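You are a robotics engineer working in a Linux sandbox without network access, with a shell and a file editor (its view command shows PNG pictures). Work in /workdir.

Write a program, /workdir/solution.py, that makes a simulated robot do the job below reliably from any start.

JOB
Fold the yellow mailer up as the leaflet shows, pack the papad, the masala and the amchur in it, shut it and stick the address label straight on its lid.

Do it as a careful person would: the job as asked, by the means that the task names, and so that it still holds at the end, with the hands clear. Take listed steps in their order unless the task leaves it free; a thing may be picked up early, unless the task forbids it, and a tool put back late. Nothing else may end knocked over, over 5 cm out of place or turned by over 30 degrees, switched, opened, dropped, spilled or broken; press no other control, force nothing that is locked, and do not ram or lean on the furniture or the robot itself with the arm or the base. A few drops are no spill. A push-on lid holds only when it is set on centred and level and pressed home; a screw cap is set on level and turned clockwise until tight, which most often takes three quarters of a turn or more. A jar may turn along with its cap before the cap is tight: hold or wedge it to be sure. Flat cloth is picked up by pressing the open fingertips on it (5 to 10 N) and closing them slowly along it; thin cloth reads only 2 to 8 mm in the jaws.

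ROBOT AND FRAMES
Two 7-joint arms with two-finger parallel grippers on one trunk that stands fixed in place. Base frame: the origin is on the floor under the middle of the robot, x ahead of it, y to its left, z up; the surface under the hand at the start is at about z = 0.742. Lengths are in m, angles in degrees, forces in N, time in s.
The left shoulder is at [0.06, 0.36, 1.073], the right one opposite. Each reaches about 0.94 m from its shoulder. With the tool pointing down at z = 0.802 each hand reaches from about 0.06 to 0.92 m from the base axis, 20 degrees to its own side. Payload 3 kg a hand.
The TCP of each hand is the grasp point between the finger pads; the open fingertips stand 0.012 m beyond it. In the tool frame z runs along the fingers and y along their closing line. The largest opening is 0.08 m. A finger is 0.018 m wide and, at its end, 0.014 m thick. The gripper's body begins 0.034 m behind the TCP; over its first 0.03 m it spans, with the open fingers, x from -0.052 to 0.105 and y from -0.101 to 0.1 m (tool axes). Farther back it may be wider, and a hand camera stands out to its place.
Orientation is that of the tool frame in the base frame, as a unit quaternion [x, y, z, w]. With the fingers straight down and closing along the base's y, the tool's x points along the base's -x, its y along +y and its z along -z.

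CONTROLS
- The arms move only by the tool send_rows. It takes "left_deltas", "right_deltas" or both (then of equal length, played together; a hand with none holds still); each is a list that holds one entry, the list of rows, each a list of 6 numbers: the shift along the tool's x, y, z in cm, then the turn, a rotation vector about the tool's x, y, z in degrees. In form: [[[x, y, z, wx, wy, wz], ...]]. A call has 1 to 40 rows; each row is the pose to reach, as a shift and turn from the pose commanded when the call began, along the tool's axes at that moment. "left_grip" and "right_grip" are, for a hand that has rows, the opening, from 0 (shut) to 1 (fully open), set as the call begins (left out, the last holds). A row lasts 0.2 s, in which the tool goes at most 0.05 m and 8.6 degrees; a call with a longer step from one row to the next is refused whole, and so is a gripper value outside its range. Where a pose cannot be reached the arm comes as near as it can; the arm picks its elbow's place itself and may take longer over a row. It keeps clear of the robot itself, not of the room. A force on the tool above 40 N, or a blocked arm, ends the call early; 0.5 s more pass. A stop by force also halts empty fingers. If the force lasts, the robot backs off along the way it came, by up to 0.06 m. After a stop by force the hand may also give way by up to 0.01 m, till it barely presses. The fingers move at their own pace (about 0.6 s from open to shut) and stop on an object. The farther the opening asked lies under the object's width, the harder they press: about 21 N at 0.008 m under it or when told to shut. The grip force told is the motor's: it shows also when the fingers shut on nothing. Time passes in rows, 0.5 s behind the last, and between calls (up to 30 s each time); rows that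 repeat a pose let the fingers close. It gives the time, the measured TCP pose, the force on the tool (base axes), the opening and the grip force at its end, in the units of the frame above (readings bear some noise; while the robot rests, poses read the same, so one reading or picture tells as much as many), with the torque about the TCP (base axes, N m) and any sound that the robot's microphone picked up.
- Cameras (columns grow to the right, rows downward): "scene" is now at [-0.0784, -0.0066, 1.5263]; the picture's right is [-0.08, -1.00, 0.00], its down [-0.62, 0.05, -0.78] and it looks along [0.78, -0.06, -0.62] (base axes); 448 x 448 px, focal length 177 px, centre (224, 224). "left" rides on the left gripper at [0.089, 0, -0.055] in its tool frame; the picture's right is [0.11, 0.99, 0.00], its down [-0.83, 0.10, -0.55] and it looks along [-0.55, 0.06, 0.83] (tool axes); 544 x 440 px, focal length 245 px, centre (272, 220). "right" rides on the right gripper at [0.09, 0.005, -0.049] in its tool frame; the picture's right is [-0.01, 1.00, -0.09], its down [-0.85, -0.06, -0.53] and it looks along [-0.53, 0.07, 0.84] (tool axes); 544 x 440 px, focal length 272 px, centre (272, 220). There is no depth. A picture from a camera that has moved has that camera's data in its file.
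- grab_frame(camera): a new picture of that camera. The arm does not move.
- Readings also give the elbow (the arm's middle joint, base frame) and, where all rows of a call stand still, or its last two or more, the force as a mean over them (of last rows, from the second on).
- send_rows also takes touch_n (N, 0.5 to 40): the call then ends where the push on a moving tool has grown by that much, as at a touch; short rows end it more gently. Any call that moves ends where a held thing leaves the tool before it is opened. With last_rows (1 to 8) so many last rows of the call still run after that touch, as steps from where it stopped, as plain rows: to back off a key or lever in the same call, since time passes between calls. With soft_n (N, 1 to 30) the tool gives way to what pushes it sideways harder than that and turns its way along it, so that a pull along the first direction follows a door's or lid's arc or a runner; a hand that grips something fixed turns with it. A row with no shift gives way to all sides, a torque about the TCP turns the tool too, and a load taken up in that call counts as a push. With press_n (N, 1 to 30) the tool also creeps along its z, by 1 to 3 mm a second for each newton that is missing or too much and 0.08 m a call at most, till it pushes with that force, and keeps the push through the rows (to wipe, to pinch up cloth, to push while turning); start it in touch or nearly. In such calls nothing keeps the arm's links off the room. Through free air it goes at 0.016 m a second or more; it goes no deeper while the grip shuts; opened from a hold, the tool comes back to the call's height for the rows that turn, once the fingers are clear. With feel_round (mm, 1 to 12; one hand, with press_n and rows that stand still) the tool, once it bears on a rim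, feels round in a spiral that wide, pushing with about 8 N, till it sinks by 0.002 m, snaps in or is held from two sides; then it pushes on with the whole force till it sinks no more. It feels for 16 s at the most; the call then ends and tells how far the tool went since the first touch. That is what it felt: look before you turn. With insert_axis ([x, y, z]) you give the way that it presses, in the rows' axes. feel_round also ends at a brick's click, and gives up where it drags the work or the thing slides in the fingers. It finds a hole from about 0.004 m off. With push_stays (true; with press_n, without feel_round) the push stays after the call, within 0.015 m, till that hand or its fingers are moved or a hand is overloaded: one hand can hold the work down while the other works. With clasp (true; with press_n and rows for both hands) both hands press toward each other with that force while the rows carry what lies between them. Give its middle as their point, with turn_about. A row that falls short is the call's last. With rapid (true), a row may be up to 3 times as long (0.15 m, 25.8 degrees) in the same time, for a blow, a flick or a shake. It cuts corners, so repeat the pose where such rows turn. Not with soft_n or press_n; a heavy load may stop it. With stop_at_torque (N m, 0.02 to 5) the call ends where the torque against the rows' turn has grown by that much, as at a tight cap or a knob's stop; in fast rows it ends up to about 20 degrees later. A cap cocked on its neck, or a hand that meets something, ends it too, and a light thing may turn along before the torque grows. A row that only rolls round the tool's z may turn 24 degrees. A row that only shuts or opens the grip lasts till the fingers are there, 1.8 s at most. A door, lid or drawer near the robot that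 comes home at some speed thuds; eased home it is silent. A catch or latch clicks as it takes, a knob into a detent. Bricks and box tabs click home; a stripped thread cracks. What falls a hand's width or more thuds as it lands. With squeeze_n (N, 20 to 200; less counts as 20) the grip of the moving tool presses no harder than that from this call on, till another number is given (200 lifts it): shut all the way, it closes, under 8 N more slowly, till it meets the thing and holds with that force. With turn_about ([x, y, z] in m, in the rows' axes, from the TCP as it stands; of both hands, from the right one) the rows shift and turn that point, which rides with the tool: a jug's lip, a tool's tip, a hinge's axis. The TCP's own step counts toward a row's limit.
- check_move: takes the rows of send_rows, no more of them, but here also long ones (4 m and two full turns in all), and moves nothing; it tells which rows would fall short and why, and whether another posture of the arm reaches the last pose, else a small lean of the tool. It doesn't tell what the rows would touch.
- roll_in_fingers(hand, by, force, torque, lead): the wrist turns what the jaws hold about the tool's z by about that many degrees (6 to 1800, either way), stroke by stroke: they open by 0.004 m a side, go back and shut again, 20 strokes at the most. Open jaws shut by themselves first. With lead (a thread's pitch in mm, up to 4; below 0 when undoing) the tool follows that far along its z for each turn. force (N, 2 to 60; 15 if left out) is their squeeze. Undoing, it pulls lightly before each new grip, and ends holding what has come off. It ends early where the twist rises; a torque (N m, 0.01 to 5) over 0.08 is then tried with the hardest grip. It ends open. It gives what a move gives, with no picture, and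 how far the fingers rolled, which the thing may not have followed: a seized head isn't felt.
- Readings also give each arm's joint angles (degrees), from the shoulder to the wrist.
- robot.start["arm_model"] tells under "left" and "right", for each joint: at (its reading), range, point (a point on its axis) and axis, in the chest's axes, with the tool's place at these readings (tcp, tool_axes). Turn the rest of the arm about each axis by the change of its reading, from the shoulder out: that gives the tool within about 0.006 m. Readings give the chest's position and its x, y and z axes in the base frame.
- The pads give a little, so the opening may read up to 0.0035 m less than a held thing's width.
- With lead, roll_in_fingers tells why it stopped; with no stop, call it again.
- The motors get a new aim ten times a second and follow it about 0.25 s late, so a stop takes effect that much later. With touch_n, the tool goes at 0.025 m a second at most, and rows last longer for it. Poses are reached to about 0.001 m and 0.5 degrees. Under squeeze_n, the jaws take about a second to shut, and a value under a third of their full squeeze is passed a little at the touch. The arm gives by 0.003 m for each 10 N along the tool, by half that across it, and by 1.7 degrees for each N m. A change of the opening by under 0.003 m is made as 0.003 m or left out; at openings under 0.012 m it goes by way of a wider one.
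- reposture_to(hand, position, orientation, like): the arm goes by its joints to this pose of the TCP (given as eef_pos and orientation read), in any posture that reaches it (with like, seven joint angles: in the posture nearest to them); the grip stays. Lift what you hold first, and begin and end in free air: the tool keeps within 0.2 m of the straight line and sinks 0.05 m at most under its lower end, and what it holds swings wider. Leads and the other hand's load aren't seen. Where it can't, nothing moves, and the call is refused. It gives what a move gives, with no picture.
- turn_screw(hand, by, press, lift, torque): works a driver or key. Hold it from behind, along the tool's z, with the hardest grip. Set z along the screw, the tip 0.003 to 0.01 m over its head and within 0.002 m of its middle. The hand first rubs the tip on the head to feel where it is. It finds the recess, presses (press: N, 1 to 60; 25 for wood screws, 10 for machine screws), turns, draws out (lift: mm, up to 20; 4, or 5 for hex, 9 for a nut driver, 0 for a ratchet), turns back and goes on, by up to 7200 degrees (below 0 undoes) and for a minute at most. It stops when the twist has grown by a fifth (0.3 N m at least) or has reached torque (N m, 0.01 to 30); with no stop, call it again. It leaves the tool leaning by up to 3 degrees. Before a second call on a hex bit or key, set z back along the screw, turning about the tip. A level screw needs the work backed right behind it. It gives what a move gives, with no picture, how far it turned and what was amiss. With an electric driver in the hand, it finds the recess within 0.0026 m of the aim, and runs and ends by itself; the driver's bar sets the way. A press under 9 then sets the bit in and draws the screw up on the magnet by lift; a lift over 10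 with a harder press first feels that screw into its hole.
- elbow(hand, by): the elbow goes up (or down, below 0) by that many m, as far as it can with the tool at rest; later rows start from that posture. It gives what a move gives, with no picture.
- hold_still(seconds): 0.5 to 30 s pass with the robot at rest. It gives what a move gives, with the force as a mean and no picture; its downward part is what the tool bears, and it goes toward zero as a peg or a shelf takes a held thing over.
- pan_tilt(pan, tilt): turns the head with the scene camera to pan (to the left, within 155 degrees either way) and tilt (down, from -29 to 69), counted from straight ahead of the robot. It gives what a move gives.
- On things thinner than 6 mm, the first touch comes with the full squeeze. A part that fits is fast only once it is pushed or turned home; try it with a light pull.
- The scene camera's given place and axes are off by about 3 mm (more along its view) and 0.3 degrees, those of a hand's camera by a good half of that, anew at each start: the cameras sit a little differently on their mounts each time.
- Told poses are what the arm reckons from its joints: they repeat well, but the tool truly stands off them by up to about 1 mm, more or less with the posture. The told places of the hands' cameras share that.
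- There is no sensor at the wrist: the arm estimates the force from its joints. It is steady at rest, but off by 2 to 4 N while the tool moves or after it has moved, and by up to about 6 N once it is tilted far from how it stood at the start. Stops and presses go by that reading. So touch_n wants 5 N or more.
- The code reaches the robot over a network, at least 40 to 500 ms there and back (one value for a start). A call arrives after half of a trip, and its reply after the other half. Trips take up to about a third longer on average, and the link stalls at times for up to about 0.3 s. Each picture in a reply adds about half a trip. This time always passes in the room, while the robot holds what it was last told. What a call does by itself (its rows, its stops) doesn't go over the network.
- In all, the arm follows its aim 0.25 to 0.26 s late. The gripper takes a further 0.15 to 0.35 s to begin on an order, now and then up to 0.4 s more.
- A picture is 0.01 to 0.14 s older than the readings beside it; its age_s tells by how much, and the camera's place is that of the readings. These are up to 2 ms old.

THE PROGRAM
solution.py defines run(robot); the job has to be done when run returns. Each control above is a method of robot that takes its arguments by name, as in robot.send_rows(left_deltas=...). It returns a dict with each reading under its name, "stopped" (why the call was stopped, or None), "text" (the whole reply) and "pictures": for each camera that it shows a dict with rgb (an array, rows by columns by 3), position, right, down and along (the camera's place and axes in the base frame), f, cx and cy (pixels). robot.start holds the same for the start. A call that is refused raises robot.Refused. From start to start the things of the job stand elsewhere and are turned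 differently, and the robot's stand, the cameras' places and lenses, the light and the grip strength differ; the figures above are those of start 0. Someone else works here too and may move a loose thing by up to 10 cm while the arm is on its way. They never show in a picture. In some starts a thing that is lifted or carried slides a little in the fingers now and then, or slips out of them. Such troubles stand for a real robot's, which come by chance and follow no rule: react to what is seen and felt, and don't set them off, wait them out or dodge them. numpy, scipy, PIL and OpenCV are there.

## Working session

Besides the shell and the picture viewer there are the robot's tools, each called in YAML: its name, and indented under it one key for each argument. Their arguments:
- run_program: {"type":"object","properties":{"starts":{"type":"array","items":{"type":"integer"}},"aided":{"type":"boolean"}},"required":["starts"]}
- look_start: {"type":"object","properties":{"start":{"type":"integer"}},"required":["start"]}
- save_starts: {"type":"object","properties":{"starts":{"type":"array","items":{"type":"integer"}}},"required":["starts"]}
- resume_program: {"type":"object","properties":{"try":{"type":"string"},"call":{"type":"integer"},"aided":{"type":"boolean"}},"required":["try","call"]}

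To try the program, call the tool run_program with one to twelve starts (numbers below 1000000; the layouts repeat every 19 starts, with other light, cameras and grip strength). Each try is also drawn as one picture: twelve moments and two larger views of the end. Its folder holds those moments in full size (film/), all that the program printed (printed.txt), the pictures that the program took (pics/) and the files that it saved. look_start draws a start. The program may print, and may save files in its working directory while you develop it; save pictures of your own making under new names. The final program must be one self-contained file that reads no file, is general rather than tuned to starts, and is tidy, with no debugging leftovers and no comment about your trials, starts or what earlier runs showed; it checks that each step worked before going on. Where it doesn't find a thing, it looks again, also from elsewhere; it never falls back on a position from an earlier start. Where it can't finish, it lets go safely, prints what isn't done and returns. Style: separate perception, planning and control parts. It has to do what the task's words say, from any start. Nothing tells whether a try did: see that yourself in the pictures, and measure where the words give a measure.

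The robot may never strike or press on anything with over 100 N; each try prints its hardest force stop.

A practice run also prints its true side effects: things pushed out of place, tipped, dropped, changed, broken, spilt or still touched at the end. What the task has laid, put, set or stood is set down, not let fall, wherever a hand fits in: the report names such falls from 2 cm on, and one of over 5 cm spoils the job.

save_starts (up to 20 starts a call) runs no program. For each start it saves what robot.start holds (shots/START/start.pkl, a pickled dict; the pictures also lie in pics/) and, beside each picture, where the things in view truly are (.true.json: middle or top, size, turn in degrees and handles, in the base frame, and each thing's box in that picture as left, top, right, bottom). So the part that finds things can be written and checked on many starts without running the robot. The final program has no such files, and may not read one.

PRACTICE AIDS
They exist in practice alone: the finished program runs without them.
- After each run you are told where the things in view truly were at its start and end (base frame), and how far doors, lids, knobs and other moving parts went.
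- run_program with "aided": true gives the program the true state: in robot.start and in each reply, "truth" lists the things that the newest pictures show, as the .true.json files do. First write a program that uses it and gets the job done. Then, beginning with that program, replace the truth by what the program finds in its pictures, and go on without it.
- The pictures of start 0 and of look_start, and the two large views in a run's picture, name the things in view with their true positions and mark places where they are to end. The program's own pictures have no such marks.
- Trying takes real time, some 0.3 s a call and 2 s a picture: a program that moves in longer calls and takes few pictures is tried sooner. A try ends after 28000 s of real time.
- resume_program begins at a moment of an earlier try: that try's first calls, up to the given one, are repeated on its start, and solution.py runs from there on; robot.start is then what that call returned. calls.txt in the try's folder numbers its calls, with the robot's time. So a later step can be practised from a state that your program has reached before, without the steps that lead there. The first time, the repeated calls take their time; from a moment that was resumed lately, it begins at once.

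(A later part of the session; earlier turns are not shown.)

View /workdir/tmp/a.png

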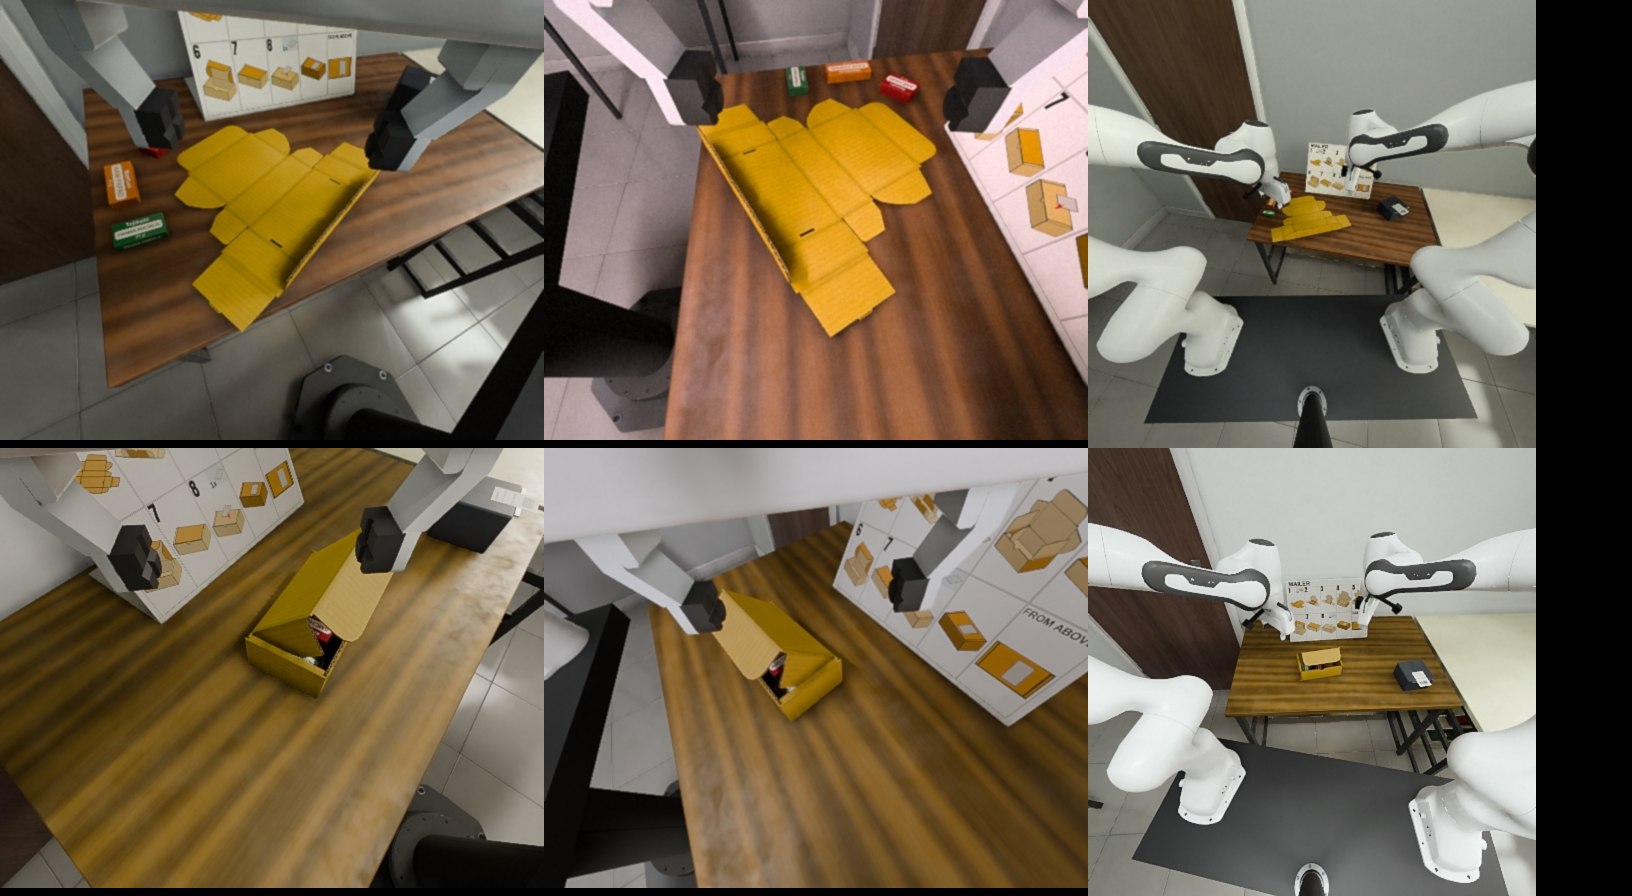

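```bash
cd /workdir && wc -l src/*.py && cat src/e_arms.py
```

```text
   265 src/a_geometry.py
   256 src/b_fit.py
   190 src/c_room.py
   223 src/d_1folds.py
   253 src/d_2layout.py
   163 src/d_3pack.py
   158 src/e_arms.py
   640 src/f_job.py
    15 src/g_run.py
  2163 total


# ======================================================================================
# Control
# ======================================================================================

class Failed(Exception):
    """A step did not work."""


class GaveUp(Exception):
    """A step did not work however often it was tried."""


def gentle_shares(distance, angle, step, swing):
    """Shares of a straight move, one for each row, that start and end gently."""
    distance = max(distance, 1e-6)
    longest = min(step, swing * distance / max(angle, 1e-6))
    if distance <= min(0.012, longest) * (1 + 1e-6):
        return [1.]
    for count in range(2, 9999):
        row = np.arange(count)
        sizes = np.minimum(0.006 + 0.011 * np.minimum(row + 0.6, count - 1 - row), longest)
        if sizes.sum() >= distance * (1 - 1e-6):
            break
    return np.cumsum(sizes) / sizes.sum()


class Arms:
    """Moves the hands through poses of the base frame, and reads the robot's senses."""

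    def __init__(self, robot):
        self.robot = robot
        self.reply = robot.hold_still(seconds=0.5)
        self.aim = {hand: self.pose(hand) for hand in HANDS}
        self.mounts = {camera: np.zeros(6) for camera in CAMERAS}
        self.models = {hand: ArmModel(robot.start['arm_model'][hand], self.reply['chest position']) for hand in HANDS}
        self.carrier = None         # the hand that carries something
        self.heard = False          # whether the last move made a sound
        self.moved = HANDS          # the hands that moved last

    def pose(self, hand):
        position = np.array(self.reply[hand + '_eef_pos'])
        axes = Rotation.from_quat(self.reply[hand + '_orientation']).as_matrix()
        return pose_of(position, axes, bearing(hand, position) - SIGN[hand] * self.joints(hand)[6])

    def joints(self, hand):
        return np.array(self.reply[hand + '_joint angles'])

    def force(self, hand):
        return np.array(self.reply[hand + '_force'])

    def opening(self, hand):
        return self.reply[hand + '_gripper_width']

    def squeeze(self, hand):
        return self.reply[hand + '_finger_force']

    def look(self, camera):
        picture = self.robot.grab_frame(camera=camera)['pictures'][camera]
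        balls = [hand_balls(self.pose(hand), self.opening(hand)) for hand in HANDS]
        balls += [self.models[hand].balls(self.joints(hand)) for hand in HANDS]
        return View(camera, picture, self.mounts[camera], np.vstack(balls))

    def wait(self, seconds):
        self.reply = self.robot.hold_still(seconds=seconds)

    def rows(self, hand, poses):
        start, axes = self.aim[hand][:3], tool_axes(self.aim[hand])
        return [np.r_[(pose[:3] - start) @ axes * 100,
                      Rotation.from_matrix(axes.T @ tool_axes(pose)).as_rotvec(degrees=True)].tolist() for pose in poses]

    def path(self, ways, step, swing, eased=True):
        """The poses of the hands in `ways`, row by row."""
        path = [np.array([self.aim[hand] for hand in ways])]
        ways = [[within_reach(hand, pose) for pose in np.atleast_2d(way)] for hand, way in ways.items()]
        for index in range(max(map(len, ways))):
            start = path[-1]
            change = np.array([way[min(index, len(way) - 1)] for way in ways]) - start
            angle = (np.abs(change[:, 3]) + np.linalg.norm(change[:, 4:], axis=1)).max()
            shares = gentle_shares(np.linalg.norm(change[:, :3], axis=1).max(), angle, step, swing) if eased else [1.]
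            path += [start + share * change for share in shares]
        return path[1:]

    def move(self, ways, opening=None, step=0.04, swing=8., hold=0, eased=True, **options):
        """Takes each hand in `ways` through its poses. Returns whether a touch that was asked for ended the move."""
        path = self.path(ways, step, swing, eased)
        path, restarts, self.heard, self.moved = np.array(path + path[-1:] * hold), 0, False, list(ways)
        while len(path):
            turned = np.abs(path[:40] - [self.aim[hand] for hand in ways])[..., 3:].sum(-1).max(-1)
            count = np.cumprod(turned < 150).sum()
            order = dict(options)
            for index, hand in enumerate(ways):
                order[hand + '_deltas'] = [self.rows(hand, path[:count, index])]
                if opening is not None and hand != self.carrier:
                    order[hand + '_grip'] = float(np.clip(opening / JAWS, 0, 1))
            try:
                self.reply = self.robot.send_rows(**order)
            except self.robot.Refused as refusal:
                raise Failed(refusal) from None
            self.aim.update(zip(ways, path[count - 1]))
            stopped, self.heard = self.reply['stopped'], self.heard or 'heard' in self.reply
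            short = [int(re.search(r'\d+', text).group()) for key, text in self.reply.items() if 'out of reach' in key]
            if stopped or short:
                self.aim.update({hand: self.pose(hand) for hand in (HANDS if stopped else ways)})
            if short and not stopped:
                restarts += 1
                path = path[min(short) + restarts // 2:]
                if restarts > 8:
                    raise Failed('an arm does not reach')
                path = np.array(self.path(dict(zip(ways, path.swapaxes(0, 1))), step, swing))
            elif not stopped:
                path = path[count:]
            elif 'held thing' in stopped and self.carrier:
                self.carrier = None
                raise Failed(stopped)
            elif 'held thing' in stopped and restarts < 3:
                restarts += 1
                apart = np.abs(path[:count] - [self.aim[hand] for hand in ways])[..., :3].sum((1, 2))
                path = path[apart.argmin():]
            elif 'touch_n' in options:
                return True
            else:
                raise Failed(stopped)
        return False

    def go(self, hand, way, opening=None, **options):
        return self.move({hand: way}, opening, **options)

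    def reposture(self, hand, pose, joints, splits=2):
        """Takes an arm by its joints to a pose and posture; where the robot finds no way, in several parts."""
        if joints is None:
            raise Failed('an arm does not reach')
        try:
            self.reply = self.robot.reposture_to(hand=hand, position=pose[:3].tolist(), like=joints.tolist(),
                                                 orientation=Rotation.from_matrix(tool_axes(pose)).as_quat().tolist())
            self.aim[hand] = pose.copy()
        except self.robot.Refused as refusal:
            if not splits:
                raise Failed(refusal) from None
            model, mean = self.models[hand], (self.joints(hand) + joints) / 2
            half = pose_of(raised((self.aim[hand] + pose) / 2, 0.04)[:3], model.place(mean)[2], pose[3])
            self.reposture(hand, half, model.reach(half, mean), splits - 1)
            self.reposture(hand, pose, joints, splits - 1)

    def usual_joints(self, hand, pose, out):
        """The joint angles for a pose with the wrist unwound and the elbow so far outward, or None."""
        near = np.array([20 - 400 * out, 25, 400 * out, 125, 0, 50, SIGN[hand] * (bearing(hand, pose) - pose[3])])
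        return self.models[hand].reach(pose, near, -SIGN[hand] * out)

    def settle(self, hand, goal, out):
        """Takes, in free air, the posture from which the arm arrives at a pose with its elbow so far outward."""
        wanted = self.usual_joints(hand, goal, out)
        for pose in np.linspace(goal, self.aim[hand], 10):
            wanted = None if wanted is None else self.models[hand].reach(pose, wanted)
        if wanted is not None and np.abs(wanted - self.joints(hand)).max() > 6:
            with contextlib.suppress(Failed):
                self.reposture(hand, self.aim[hand], wanted, 0)
```

```bash
cd /workdir && sed -n 1,420p src/f_job.py
```

```text
TRIES = 3
STIFFNESS = 3000                        # of an arm along its tool, N/m
ELBOW_OUT = 0.14                        # an elbow that stands outward keeps the wrist off the other arm
USUAL_BLANK = Mailer(0, 0, 0.742, 0, 0.178, 0.107, 0.058)
BLANK_SPREADS = dict(x=0.03, y=0.03, yaw=8, length=0.015, width=0.006, height=0.005)


class Job:
    """The steps of the job. Each begins by looking where things are, and ends by checking what it did."""

    def __init__(self, robot):
        self.robot, self.arms = robot, Arms(robot)
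        self.go = self.arms.go
        self.box = self.room = self.label = None
        self.stations = None        # where the mailer is in the two stages of the work: x, y, yaw
        self.carried = None         # the carton that was last taken and not let go
        self.roll = None            # which way round the hand holds the label
        self.troubled = False       # whether something went wrong in the last step
        self.cartons, self.views, self.surveys = {}, [], itertools.count()

    @property
    def station(self):
        return self.stations[int(stands(self.box))]

    @property
    def tall(self):
        """The parts of the mailer that a hand near the table has to keep clear of."""
        return [self.box, standing_lid(self.box)] if stands(self.box) else []

    # ---- Small moves

    def nudge(self, hand, u=0., v=0., z=0., **options):
        self.go(hand, nudged(self.box, self.arms.aim[hand], u, v, z), **options)

    def jaws(self, hand, opening, **options):
        self.go(hand, self.arms.aim[hand], opening, hold=1, **options)

    def press(self, hand, pose, opening=JAWS, force=18, over=0.08):
        self.go(hand, [raised(pose, over), raised(pose, 0.004)], opening)
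        self.go(hand, raised(pose, -force / STIFFNESS), step=0.0015)

    def bear(self, hand, force, play=0.004):
        """Goes down till the hand presses with about this force, but not if it sinks by more than `play`."""
        lowest = self.arms.pose(hand)[2] - play
        for _ in range(7):
            missing = force - self.arms.force(hand)[2]
            if missing < 0.2 * force:
                return
            if self.arms.pose(hand)[2] < lowest:
                break
            self.nudge(hand, z=-max(0.0025, missing / STIFFNESS), step=0.002)
        raise Failed('found nothing to hold down')

    def hold_floor(self, u, over=0.08):
        self.press('left', floor_hold(self.box, 'left', u), force=20, over=over)
        self.nudge('left', v=-0.003)
        self.bear('left', 26)

    def hold_wall(self, hand, u, back=10):
        pose = wall_hold(self.box, hand, u, back)
        self.go(hand, [raised(pose, 0.03), raised(pose, 0.005)], JAWS)
        self.bear(hand, 6, 0.01)
        self.nudge(hand, v=0.0025, step=0.002)
        self.bear(hand, 20)

    def leave_wall(self, hand):
        self.go(hand, [raised(self.arms.aim[hand], 0.03), standby_pose(self.box, hand)])

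    def feel_edge(self, hand, pose_at):
        """Moves a finger along pose_at(distance) till a panel's edge holds it back. Returns that distance."""
        way, done = unit(pose_at(0.01)[:3] - pose_at(0)[:3]), -0.007
        for distance in (0.0025, 0.005, 0.0075):
            self.go(hand, [pose_at(part) for part in np.arange(distance, done + 1e-4, -0.0025)[::-1]])
            done, reached = distance, (self.arms.pose(hand) - pose_at(0))[:3] @ way
            if distance - reached > 0.0015:
                return reached - 0.0003
        raise Failed('felt no edge')

    def feel_table(self, hand, pose, opening=None):
        """Sets the fingertips on the table. Returns how much higher than reckoned it is; beyond its edge, hardly any."""
        self.go(hand, [raised(pose, z) for z in (0.04, 0.004, 0.001, -0.0015, -0.0038)], opening)
        z = self.arms.pose(hand)[2] - pose[2] + 0.0002
        if z < -0.0029:
            z = 0
            self.go(hand, raised(pose, z))
        return z

    # ---- Looking

    def survey(self):
        """Finds and measures the blank, corrects the cameras by it, and finds everything else on the table."""
        arms, aside = self.arms, 0.04 * next(self.surveys)
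        box, fit = find_blank(arms.look('scene'), USUAL_BLANK, BLANK_SPREADS)
        middle = box.to_base((0, 0.05, 0)) if fit > 0.5 else np.array([0.6, 0, box.z])
        above = {hand: np.array([min(middle[0] - 0.03, 0.6) - aside, middle[1] - s * (0.25 + aside), box.z + 0.36, 0, 15, 0])
                 for hand, s in SIGN.items()}
        arms.move(above, JAWS)
        self.robot.pan_tilt(pan=math.degrees(math.atan2(middle[1], middle[0])), tilt=50)
        wide = [arms.look(camera) for camera in CAMERAS]
        box, fit = max((find_blank(view, USUAL_BLANK, BLANK_SPREADS) for view in wide), key=lambda found: found[1])
        if fit < 0.6:
            raise Failed('the flat mailer is not to be seen')
        box, _ = fit_edges(box, dict(BLANK_SPREADS, z=0.01), wide[:2], blank_edge)
        views, feeler = list(wide), min(HANDS, key=lambda hand: abs(np.linalg.norm(box.origin[:2] - shoulder(hand)) - 0.55))
        self.go('right', shifted(above['right'], (0, -0.1, 0)))
        for hand, s in SIGN.items():
            for pose in measuring_poses(box, hand):
                self.go(hand, pose)
                views.append(arms.look(hand))
            if hand == feeler:
                touch = tip_pose(box.origin + CARD * UP, bearing(hand, box.origin))
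                self.go(hand, [raised(touch, 0.04), raised(touch, 0.012)], 0)
                if not self.go(hand, raised(touch, -0.015), step=0.0012, touch_n=7):
                    raise Failed('felt no table')
                box = box.but(z=tip_of(arms.pose(hand))[2] - CARD + 0.0003)
                self.go(hand, raised(touch, 0.2))
            self.go(hand, shifted(above[hand], (0, -0.1 * s, -0.1)), JAWS)
        self.box, found = fit_edges(box, BLANK_SPREADS, views, blank_edge, mounts=CAMERAS)
        if quality(found) < 0.7:
            for mount in arms.mounts.values():
                mount[:] = 0
            raise Failed('the pictures of the mailer do not agree')
        table = find_table(wide[:2], self.box)
        self.label, fit = find_label(wide[:2], table)
        self.room = Room(table, find_leaflet(wide, table), feeder_under(self.label))
        self.cartons = find_cartons(wide[:2], table, (self.room.leaflet, self.room.feeder))
        if fit < 0.5 or len(self.cartons) < len(CARTONS):
            raise Failed('the label or a carton is not to be seen')

    def track(self, **expected):
        """Looks where the mailer is now; `expected` are hinge angles that should have changed."""
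        self.views = [self.arms.look(camera) for camera in CAMERAS]
        box, fit = follow_mailer(self.box.but(**expected), self.views, expected)
        if fit < 0.42:
            raise Failed('the mailer is not where it was')
        self.box = box
        return box

    def watch(self, ahead=0., **expected):
        """Takes both hands high above the mailer's sides, and looks at it from there, or else from higher up.

        Unless they go `ahead`, their cameras see the standing front wall edge-on.
        """
        poses = {hand: nudged(self.box, self.watch_pose(hand), v=ahead) for hand in HANDS}
        self.arms.move(poses, JAWS)
        with contextlib.suppress(Failed):
            return self.track(**expected)
        self.arms.move({hand: raised(pose, 0.1) for hand, pose in poses.items()})
        self.box = search_place(self.box.but(**expected), [self.arms.look(hand) for hand in HANDS], 0.28, 60)
        return self.track(**expected)

    def watch_pose(self, hand):
        return watch_pose(self.box.but(yaw=self.station[2]), hand)

    def unwind(self, hand):
        """Takes an arm, by its joints, from any posture in free air to where it watches."""
        self.arms.reposture(hand, self.watch_pose(hand), self.arms.usual_joints(hand, self.watch_pose(hand), 0))

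    def ready(self, left=ELBOW_OUT, right=ELBOW_OUT):
        """Sets the elbows, and brings both hands down from where they watch."""
        poses = {hand: standby_pose(self.box, hand) for hand in HANDS}
        for hand, out in zip(HANDS, (left, right)):
            self.arms.settle(hand, poses[hand], out)
        self.arms.move(poses, JAWS)
        return self.track()

    def folded(self, slack=10, **hinges):
        """Whether hinges are seen to rest near these angles. After trouble, they have to be seen clearly."""
        box = self.watch(0.06 * ('front' in hinges), **hinges)
        return all(box.get(name) > angle - slack and panel_quality(box, self.views, name) > 0.6 * self.troubled
                   for name, angle in hinges.items())

    def rolled(self, hand):
        """Whether a side wall is seen to stay up."""
        before = self.box
        self.box = before.but(front=89, back=88, **{f'{hand}_{part}': 90 for part in ('rim', 'inner', 'front_ear', 'back_ear')})
        if self.folded(**{hand + '_outer': 90}):
            return True
        self.box = replace(self.box, angles=before.angles)
        self.track(**{f'{hand}_{part}': 0 for part in ('outer', 'rim', 'inner')})
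        return False

    def packed(self, name):
        """Whether a carton is seen in the box, or else was let go in it and is not seen beside it."""
        box = self.watch()
        finds = [find_cartons([view], self.room.table, (), box.origin, 0.12, CARD) for view in self.views[:2]]
        seen = [found[name] for found in finds if name in found] or [self.cartons[name]]
        return any(box.gap(carton.origin) < -0.02 for carton in seen)

    def labelled(self):
        """Whether the label is seen straight on the lid."""
        box = self.watch()
        label, fit = fit_label(self.views[:2], label_place(box))
        return fit > 0.4 and abs(wrap(label.yaw - box.yaw)) < 6

    def find_carton(self, name, hand):
        """Looks for a carton from above where it last was, then from higher up and all over the table."""
        last, room = self.cartons[name].origin, self.room
        spots = [room.table.to_base((SIGN[hand] * 0.3, v, 0)) for v in (0.1, -0.15)]
        for point, twist, height in [(last, 0, 0.14), (last, -30, 0.25)] + [(spot, 0, 0.36) for spot in [last] + spots]:
            self.go(hand, raised_clear(carton_watch_pose(point, hand, twist, height), room, self.tall), JAWS)
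            found = find_cartons([self.arms.look(hand)], room.table, (room.leaflet, room.feeder), point, 1.15 * height)
            if name in found:
                self.cartons.update(found)
                return found[name]
        raise Failed(f'the {name} is not to be seen')

    # ---- Making room

    def others(self, name):
        return [carton for key, carton in self.cartons.items() if key != name]

    def free_carton(self, name, hand):
        """Finds a carton, and slides it away from whatever leaves no room to grip it."""
        carton = self.find_carton(name, hand)
        plan = plan_clearing(carton, hand, self.room, self.others(name), self.tall)
        if plan is None:
            return carton
        pose, shift = plan
        self.go(hand, [raised(pose, 0.1), raised(pose, 0.004)], 0.008)
        self.bear(hand, 10, 0.01)
        self.go(hand, shifted(self.arms.aim[hand], shift), step=0.01)
        self.nudge(hand, z=0.06)
        self.cartons[name] = carton.but(x=carton.x + shift[0], y=carton.y + shift[1])
        return self.find_carton(name, hand)

    def take(self, name, hand):
        """Grips a carton across its width, and returns the hand's pose."""
        self.put_back()
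        carton, views = self.free_carton(name, hand), []
        for height in (0.09, 0.03):
            self.go(hand, raised(grip_pose(carton, hand), height))
            views.append(self.arms.look(hand))
        carton, fit = fit_carton(views, carton)
        if fit < 0.5 or fit_carton(views[-1:], carton)[1] < 0.35:
            raise Failed(f'the {name} is no longer there')
        pose = grip_pose(carton, hand)
        self.go(hand, raised(pose, 0.018), grip_opening(carton, self.others(name)), hold=1)
        if self.go(hand, pose, touch_n=12):
            raise Failed(f'met something beside the {name}')
        self.jaws(hand, 0, squeeze_n=20)
        if abs(self.arms.opening(hand) - carton.width) > 0.007:
            raise Failed(f'missed the {name}')
        self.arms.carrier, self.carried = hand, name
        self.cartons[name] = carton.but(width=self.arms.opening(hand) + 0.001)
        return pose

    def let_go(self, hand, opening):
        self.arms.carrier = self.carried = None
        self.jaws(hand, opening, squeeze_n=200)

    def set_down(self, place):
        hand, name = self.arms.carrier, self.carried
        self.go(hand, [raised(grip_pose(place, hand), z) for z in (0.035, 0.008, 0.001)])
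        self.let_go(hand, place.width + 0.02)
        self.cartons[name] = self.cartons[name].but(x=place.x, y=place.y, yaw=place.yaw)
        self.nudge(hand, z=0.13)

    def put_back(self):
        """If a carton is still in the hand after a failure, sets it down where it was taken."""
        if self.arms.carrier and self.carried:
            self.set_down(self.cartons[self.carried])

    def note_slip(self):
        """A carton that has slipped out of the fingers is to be looked for under them."""
        if self.carried and not self.arms.carrier:
            self.cartons[self.carried] = placed(self.cartons[self.carried], self.arms.pose(self.arms.moved[0])[[0, 1, 3]])
            self.carried = None

    def park(self, name, hand, place):
        self.go(OTHER[hand], aside_pose(self.box, OTHER[hand]))
        self.go(hand, raised(self.take(name, hand), 0.035))
        self.set_down(place)

    def make_room(self):
        """Chooses where the mailer is to be folded, and puts aside the cartons that lie in the way."""
        _, self.stations, moves = plan_layout(self.box, self.room, self.cartons)
        for move in moves:
            self.attempt(f'put the {move[0]} aside', partial(self.park, *move))

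    def slide(self, ways_at):
        """Presses on the mailer with both hands and takes it along their ways, which ways_at(height) gives.

        Returns the index of the poses that they reached.
        """
        for hand, way in ways_at(0.13).items():
            self.arms.settle(hand, way[0], ELBOW_OUT)
        for height, step in ((0.13, 0.04), (0.008, 0.04), (0.0015, 0.0015)):
            self.arms.move({hand: way[0] for hand, way in ways_at(height).items()}, 0.008, step)
        ways = ways_at(0.0015)
        with contextlib.suppress(Failed):
            self.arms.move({hand: way[1:] for hand, way in ways.items()}, step=0.02, swing=6, eased=False)
        reached = sum(np.linalg.norm((way - self.arms.aim[hand])[:, :2], axis=1) for hand, way in ways.items()).argmin()
        self.arms.move({hand: raised(self.arms.aim[hand], 0.09) for hand in HANDS})
        return reached

    def drag(self):
        """Slides the mailer to its station with both hands."""
        for _ in range(7):
            box, station = self.watch(), self.station
            slack = 1.5 if stands(box) else 1
            if np.linalg.norm(box.origin[:2] - station[:2]) < 0.01 * slack and abs(wrap(box.yaw - station[2])) < 3.5 * slack:
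                return
            way = np.vstack([(box.x, box.y, box.yaw), plan_drag(box, station, self.room, self.cartons)])
            way = way[np.abs(way[:, 2] - box.yaw) < 70][:41]
            x, y, yaw = way[self.slide(partial(drag_poses, box, way))]
            self.box = box.but(x=x, y=y, yaw=wrap(box.yaw + 0.85 * (yaw - box.yaw)))
            self.robot.pan_tilt(pan=math.degrees(math.atan2(y, x)), tilt=50)
        raise Failed('the mailer does not slide into place')

    # ---- Folding

    def pry(self, hand, pose_at, radius, bite, top):
        """Lifts a flat panel by friction on its edge, so far that it stays a little off the table."""
        z = self.feel_table(hand, pose_at(0, radius + 0.007))
        radius -= self.feel_edge(hand, lambda distance: pose_at(0, radius - distance, z))
        scale = 0.055 / radius
        self.go(hand, [pose_at(angle, radius - bite, z)
                       for angle in (2 * scale, 6 * scale, *np.arange(12 * scale, top, 7 * scale), top)])
        self.go(hand, [pose_at(angle, radius - bite * angle / top, z) for angle in (top - 8, top - 16, top - 24)]
                + [pose_at(top - 24, radius + 0.02, z)])

    def fold_front(self):
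        box = self.ready(right=0.2)
        self.go('right', at(box, (0.1, -0.2, 0.1), 90), JAWS)
        if box.get('front') < 6:
            self.hold_floor(-0.035)
            self.pry('right', *front_pry(box), bite=0.0038, top=35)
            self.nudge('left', z=0.018)
            box = self.track(front=12)
            if box.get('front') < 3:
                raise Failed('the front wall did not lift')
        self.hold_floor(0.012 - box.length / 2, 0.01 if box.get('front') < 20 else 0.08)
        self.go('right', nudged(box, front_pose(box, 5), v=-0.008), step=0.01)
        self.go('right', [front_pose(box, angle) for angle in range(5, 91, 5)])
        self.box = box.but(front=86)
        box = self.track()
        self.go('right', [front_pose(box, angle) for angle in range(95, 146, 5)])
        self.arms.wait(11)
        self.go('right', [front_pose(box, angle) for angle in range(140, 49, -10)])
        self.nudge('right', 0.06, 0, 0.09)
        self.nudge('left', v=0.01, z=0.085)

    def fold_back(self):
        """First so far that the lid's weight cannot tip the mailer; then, held from the side, all the way."""
        box = self.ready()
        self.go('left', at(box, (-0.2, 0.15, 0.1), -71), 0)
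        if box.get('back') < 36:
            self.press('right', floor_hold(box, 'right', 0.05))
            if box.get('back') < 4:
                self.pry('left', *back_pry(box), bite=0.003, top=38)
            self.go('left', [nudged(box, back_pose(box, 2), v=0.008)] + [back_pose(box, angle) for angle in range(2, 87, 4)])
            self.arms.wait(9)
            self.go('left', [back_pose(box, angle) for angle in range(80, 31, -8)])
            self.go('right', [raised(self.arms.aim['right'], 0.02), at(box, (0.19, -0.005, 0.03)), at(box, (0.19, 0, 0.08), 90)])
            box = self.track(back=42)
            if box.get('back') < 22:
                raise Failed('the back wall did not rise')
        self.press('right', panel_hold(box, 'right', 90, 10), 0.068, 16)
        self.go('left', [back_pose(box, angle) for angle in range(30, 151, 4)])
        self.arms.wait(11)
        self.go('left', [back_pose(box, angle) for angle in range(146, 57, -8)])
        self.nudge('left', -0.1, 0.01)
        self.nudge('right', z=0.09)
        self.go('left', raised(standby_pose(box, 'left'), 0.04))

    def swing_ear(self, hand, wall):
        box, s = self.box, SIGN[hand]
        first = ear_pose(box, hand, wall, -12)
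        beside = nudged(box, first, u=s * 0.045, z=0.025)
        self.go(hand, [beside, first], JAWS)
        self.go(hand, [ear_pose(box, hand, wall, angle) for angle in (*np.linspace(-5, 61, 10), *range(70, 141, 10))])
        self.arms.wait(8)
        self.go(hand, [ear_pose(box, hand, wall, angle) for angle in range(126, 65, -12)])
        self.go(hand, [nudged(box, self.arms.aim[hand], u=s * 0.07, z=0.01), beside])

    def fold_ear(self, hand, wall):
        box = self.ready(left=0. if hand == 'left' else ELBOW_OUT)
        if hand == 'left':
            self.press('right', panel_hold(box, 'right'), 0.064, 25, 0.07)
            self.swing_ear(hand, wall)
            self.nudge('right', z=0.1)
        elif wall == 'back':
            pose = crease_hold(box, 'left')
            way = [nudged(box, pose, v=-0.012, z=0.085), nudged(box, pose, v=-0.008, z=0.012)]
            self.go('left', way)
            self.press('left', pose, force=25, over=0.004)
            self.swing_ear(hand, wall)
            self.go('left', way[::-1] + [standby_pose(box, 'left')])
        else:
            self.hold_wall('left', 0.03)
            self.swing_ear(hand, wall)
            self.leave_wall('left')
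        self.go(hand, standby_pose(box, hand))

    def roll_side(self, hand):
        """Raises a side wall and rolls it over the ears, till its tabs click into the floor."""
        s, holder = SIGN[hand], OTHER[hand]
        self.hold_wall(holder, self.ready(left=0. if hand == 'left' else ELBOW_OUT).length / 2 - 0.028)
        box = self.track()
        hinge = box.length / 2
        z = self.feel_table(hand, side_pose(box, hand, hinge, bite=-0.007), side_opening(box))
        with contextlib.suppress(Failed):       # after a first try, the edge stands off the table
            hinge -= self.feel_edge(hand, lambda bite: raised(side_pose(box, hand, hinge, bite=bite), z))
        first, *strokes = side_strokes(box, hand, hinge)
        for stroke in [[raised(pose, z) for pose in first]] + strokes:
            self.go(hand, stroke)
        self.go(hand, at(box, (s * (hinge - 0.0115), SIDE_V, box.height - 0.032)), 0.028, step=0.002, hold=2)
        clicked = self.arms.heard
        if box.get(holder + '_outer') < 45:
            self.nudge(holder, v=0.005, step=0.002)
        else:
            self.leave_wall(holder)
        if not (clicked or self.lock(hand, s * (hinge - RIM / 2))):
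            self.go(hand, sum(strokes[1:], [])[::-1], side_opening(box))
            raise Failed(f'the {hand} wall does not click home')
        u = box.to_local(self.arms.pose(hand)[:3])[0] - s * 0.005
        self.go(hand, lock_pose(box, hand, u, 0.006), 0.036)
```

```bash
cd /workdir && sed -n 420,640p src/f_job.py; cat src/g_run.py
```

```text
        self.go(hand, lock_pose(box, hand, u, 0.006), 0.036)
        self.go(hand, lock_pose(box, hand, u, 0.075))
        self.leave_wall(holder)
        self.go(hand, standby_pose(box, hand), JAWS)

    def clicks(self, hand, pose, **options):
        """Presses toward a pose, as far as the force limit allows, and listens."""
        with contextlib.suppress(Failed):
            self.go(hand, pose, **options)
        return self.arms.heard

    def lock(self, hand, u):
        """Pinches the double wall, then presses its rim down with the palm while the fingers loosely guide it.

        Friction lets the tabs go only a little way each time, so both are repeated. Returns whether they clicked.
        """
        box, arms = self.box, self.arms
        for opening in (0.0132, 0.0136, 0.013, 0.014, 0.0132, 0.0146, 0.0128, 0.0138, 0.0134, 0.015):
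            if self.clicks(hand, lock_pose(box, hand, u, 0.013), opening=0, step=0.002, hold=6):
                return True
            u, pinched = box.to_local(arms.pose(hand)[:3])[0], arms.opening(hand)
            if pinched < 0.0055:
                break
            self.go(hand, lock_pose(box, hand, u, 0.013), max(opening, pinched + 0.0035), hold=4)
            for lean in (10, 12, 10, 12, 13, 14):
                if (self.clicks(hand, lock_pose(box, hand, u, 0.005, lean), step=0.003, swing=2)
                        or pinched < 0.0115 and self.clicks(hand, lock_pose(box, hand, u, -0.0065, lean), step=0.0015, hold=3)):
                    return True
                if pinched >= 0.0115 or arms.squeeze(hand) > 12:
                    break
            self.jaws(hand, arms.opening(hand) + 0.005)
            self.go(hand, lock_pose(box, hand, u, 0.013), step=0.004, swing=3)
        return False

    # ---- Packing and shutting

    def pack(self, name):
        hand, index = packing_hand(self.box, self.cartons[name]), list(CARTONS).index(name)
        s, box = SIGN[hand], self.ready()
        self.go(OTHER[hand], nudged(box, standby_pose(box, OTHER[hand]), u=-s * 0.06))
        self.go(hand, [raised(pose, 0.08) for pose in way_round(box, self.room, hand, grip_pose(self.cartons[name], hand))[:0:-1]])
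        way = way_round(box, self.room, hand, self.take(name, hand))
        self.go(hand, way + [packing_pose(box, GRIP_BACK, s * 0.18, box.height + 0.035, -0.05)])
        box = self.track()
        places = plan_packing(box, [self.cartons[key].width for key in CARTONS], index)
        u = places[0][0]
        self.go(hand, [packing_pose(box, GRIP_BACK, *place)
                       for place in ((u, box.height + 0.035, -0.02), (u, box.height + 0.012), places[0])])
        if places[1:]:
            self.go(hand, [packing_pose(box, GRIP_BACK, *place) for place in places[1:]], step=0.008)
        self.let_go(hand, self.cartons[name].width + 0.005)
        u = places[-1][0]
        self.cartons[name] = self.cartons[name].but(**dict(zip('xy', box.to_base((u, 0, 0)))))
        self.go(hand, [packing_pose(box, GRIP_BACK, *place) for place in ((u, box.height + 0.02), (u, box.height + 0.05, -0.02))])
        self.go(hand, standby_pose(box, hand), JAWS)

    def fold_wing(self, hand):
        s, holder = SIGN[hand], OTHER[hand]
        self.ready(*((0., 0.) if hand == 'left' else (0.2, ELBOW_OUT)))
        self.hold_wall(holder, 0.035, 18)
        box = self.track()
        first = wing_pose(box, hand, 0, 0.012)
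        self.go(hand, [nudged(box, first, u=s * 0.035), first], JAWS)
        self.go(hand, [wing_pose(box, hand, angle) for angle in (*range(0, 40, 8), *range(40, 131, 10), 138, 143, 147, 151, 155)])
        self.arms.wait(9)
        self.go(hand, [wing_pose(box, hand, angle) for angle in range(126, 65, -12)])
        self.nudge(hand, u=s * 0.05)
        self.leave_wall(holder)
        self.go(hand, standby_pose(box, hand))

    def fold_flap(self):
        self.hold_wall('left', self.ready(left=0.2).length / 2 - 0.022, 14)
        box = self.track()
        first = flap_pose(box, 2, 0, 0.03)
        self.go('right', [nudged(box, first, u=0.14), first, flap_pose(box, 2, 0, 0.005)], 0)
        self.go('right', flap_pose(box, 2, 0, -0.003), step=0.002)
        self.go('right', flap_way(box, (2, 0, -0.003), (15, 4, -0.004), (12, 25, -0.004), (5, 50, -0.004),
                                  (12, 78, -0.002), (28, 133, 0)))
        self.arms.wait(9)
        self.go('right', flap_way(box, (28, 133, 0), (20, 80, 0), (18, 60, 0.015)))
        self.nudge('right', z=0.03)
        self.leave_wall('left')

    def tuck(self):
        box = self.ready()
        self.go('right', [nudged(box, knee_pose(box, 9, 76, 0.056), u=u, z=z) for u, z in ((0.2, 0.03), (0, 0.03), (0, 0.003))],
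                0.056)
        self.go('right', [knee_pose(box, 9 + more / 4, 76 + more, 0.056) for more in range(5, 45, 6)])
        self.go('right', knee_pose(box, 23, 120, 0.04), 0.04, step=0.002, hold=2)
        self.go('right', [knee_pose(box, lid, 120, 0.04) for lid in (*range(28, 61, 4), 63, 66)])
        self.go('right', tuck_way(box, 0.04), step=0.003, swing=3)
        self.nudge('right', v=-0.002, z=0.06)
        self.jaws('right', 0)
        shut = at(box, (0, 0.02 - box.width / 2, box.height + 0.002), 90)
        self.go('right', [raised(shut, 0.006), shut], step=0.004)
        self.arms.wait(4)
        self.nudge('right', z=0.08)
        self.box = box.but(flap=90)

    # ---- Labelling

    def turn_box(self):
        change = plan_turning(self.arms.models['right'], self.box, self.room)
        if change:
            self.slide(partial(turning_poses, self.box, change))
            self.box = self.box.but(yaw=self.box.yaw + 0.8 * change)
            self.watch()

    def take_label(self):
        """Peels the label off its feeder by the end that stands out."""
        box, arms, views = self.ready(), self.arms, []
        for twist in (-35, 35):
            self.go('right', carton_watch_pose(self.label.origin, 'right', twist, 0.12))
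            views.append(arms.look('right'))
        label, fit = fit_label(views, self.label, (8, 5, 3, 2, 1.3, 1))
        if fit < 0.6:
            self.label = max(find_label(views, self.room.table), (self.label, 0.6), key=lambda found: found[1])[0]
            raise Failed('the label is not where it was')
        cost, self.roll, (high, before, grip, lifted), taking = plan_label(arms.models['right'], label, box, self.room)
        if math.isinf(cost):
            raise Failed('the label is out of reach')
        self.nudge('right', z=0.06)
        upright = arms.aim['right'], arms.joints('right')
        arms.reposture('right', high, taking)
        self.go('right', [before, grip], 0.028)
        with contextlib.suppress(Failed):       # the jolt as the label comes away may count as an overload
            self.go('right', [raised(grip, z) for z in (0, 0.002, 0.006)], 0, hold=2)
        self.go('right', lifted, 0, step=0.015)
        arms.carrier = 'right'
        arms.reposture('right', *upright)
        if fit_label([arms.look('right')], label)[1] > 0.7:
            arms.carrier = None
            raise Failed('the label stayed on its feeder')
        self.go('right', self.watch_pose('right'))

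    def lay_label(self):
        """Lays the label's far end on the lid, and holds it there with the left hand while the right lets go."""
        box, arms = self.box, self.arms
        high, low, *way = label_lay_way(box, self.roll)
        arms.reposture('right', high, plan_laying(arms.models['right'], box, self.room, self.roll)[1])
        self.go('left', [at(box, (-0.2, 0, 0.14), -110), nudged(box, dab_pose(box, 0.05, 0.05, 18), u=-0.1)], 0)
        self.go('right', low)
        if np.linalg.norm(self.track().origin - box.origin) > 0.006:
            raise Failed('the mailer has moved')
        held, fit = find_held_label(self.views[0].within(*label_frame(box, low)), LABEL_GRIP)
        correction = label_correction(box, low, held) * (fit > 0.6 and abs(held.yaw) > 4)
        self.go('right', way + correction)
        self.go('left', [dab_pose(box, 0.03, 0.03, 20), dab_pose(box, 0.022, 0.008, 20)])
        self.go('left', dab_pose(box, 0.022, 0, 20), step=0.002)
        arms.carrier = None
        for pose, step, hold in zip(label_leave_way(box, self.roll), (0.003, 0.0015, 0.003, 0.03), (3, 0, 0, 0)):
            with contextlib.suppress(Failed):
                self.go('right', pose + correction, 0.006, step=step, hold=hold)

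    def press_label(self):
        box = self.box
        self.unwind('right')
        for v in np.linspace(0.028, -0.028, 5):
            self.go('left', [raised(self.arms.aim['left'], 0.012), dab_pose(box, v, 0.012), dab_pose(box, v, 0.003)], 0.012)
            self.go('left', dab_pose(box, v, -0.003), step=0.002)
        self.go('left', [dab_pose(box, 0, 0.05), at(box, (-0.2, 0, 0.14), -140)])

    # ---- The whole job

    def withdraw(self):
        """Lifts the hands off the work, first the one that moved last while the other still holds it down."""
        level = (self.box or USUAL_BLANK).z + 0.27
        for hands, most in ((self.arms.moved, 0.07), (HANDS, 0.12)):
            poses = {hand: self.arms.aim[hand] for hand in hands}
            with contextlib.suppress(Failed):
                self.arms.move({hand: raised(pose, np.clip(level - pose[2], 0, most)) for hand, pose in poses.items()}, step=0.015)
        if self.stations is None:
            return
        for hand in sorted(HANDS, key=lambda hand: SIGN[hand] * (self.watch_pose(hand) - self.arms.aim[hand])[1]):
            try:
                self.go(hand, self.watch_pose(hand), JAWS)
            except Failed:
                with contextlib.suppress(Failed):
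                    self.unwind(hand)

    def attempt(self, title, step, worked=None):
        """Does a step till `worked` says that it has. Steps without such a check fail by themselves."""
        for _ in range(TRIES):
            try:
                self.troubled = False
                step()
                if worked is None:
                    return
            except Failed as error:
                self.troubled = True
                print(f'While trying to {title}: {error}')
                self.note_slip()
                self.withdraw()
            with contextlib.suppress(Failed):
                if worked is not None and worked():
                    return
        raise GaveUp(title)

    def steps(self):
        """The steps in the leaflet's order: what each does, the action, and its check."""
        yield 'find the things', self.survey
        yield 'make room', self.make_room
        yield 'slide the mailer into reach', self.drag
        yield 'fold up the front wall', self.fold_front, partial(self.folded, front=82)
        yield 'fold up the back wall', self.fold_back, partial(self.folded, back=82, lid=4)
        yield 'slide the mailer to where its sides are free', self.drag
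        for hand, wall in itertools.product(HANDS[::-1], ('back', 'front')):
            yield (f'fold in the {hand} {wall} ear', partial(self.fold_ear, hand, wall),
                   partial(self.folded, 14, **{f'{hand}_{wall}_ear': 81}))
        for hand in HANDS:
            yield f'roll the {hand} wall over', partial(self.roll_side, hand), partial(self.rolled, hand)
        for name in CARTONS:
            yield f'pack the {name}', partial(self.pack, name), partial(self.packed, name)
        for hand in HANDS[::-1]:
            yield f'fold in the {hand} wing', partial(self.fold_wing, hand), partial(self.folded, **{hand + '_wing': 91})
        yield 'fold the flap', self.fold_flap, partial(self.folded, 16, flap=76, lid=9)
        yield 'shut the lid', self.tuck, partial(self.folded, 5, lid=90)
        yield 'turn the box for labelling', self.turn_box
        yield 'take the label', self.take_label, lambda: self.arms.carrier
        yield 'lay the label on the lid', self.lay_label
        yield 'press the label on straight', self.press_label, self.labelled


def run(robot):
    job = Job(robot)
    steps = list(job.steps())
    try:
        while steps:
            job.attempt(*steps[0])
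            del steps[0]
        print('The mailer is folded, packed, shut and labelled.')
    except GaveUp:
        with contextlib.suppress(Failed):
            job.put_back()
        job.withdraw()
        print('Not done:', '; '.join(title for title, *_ in steps))
```

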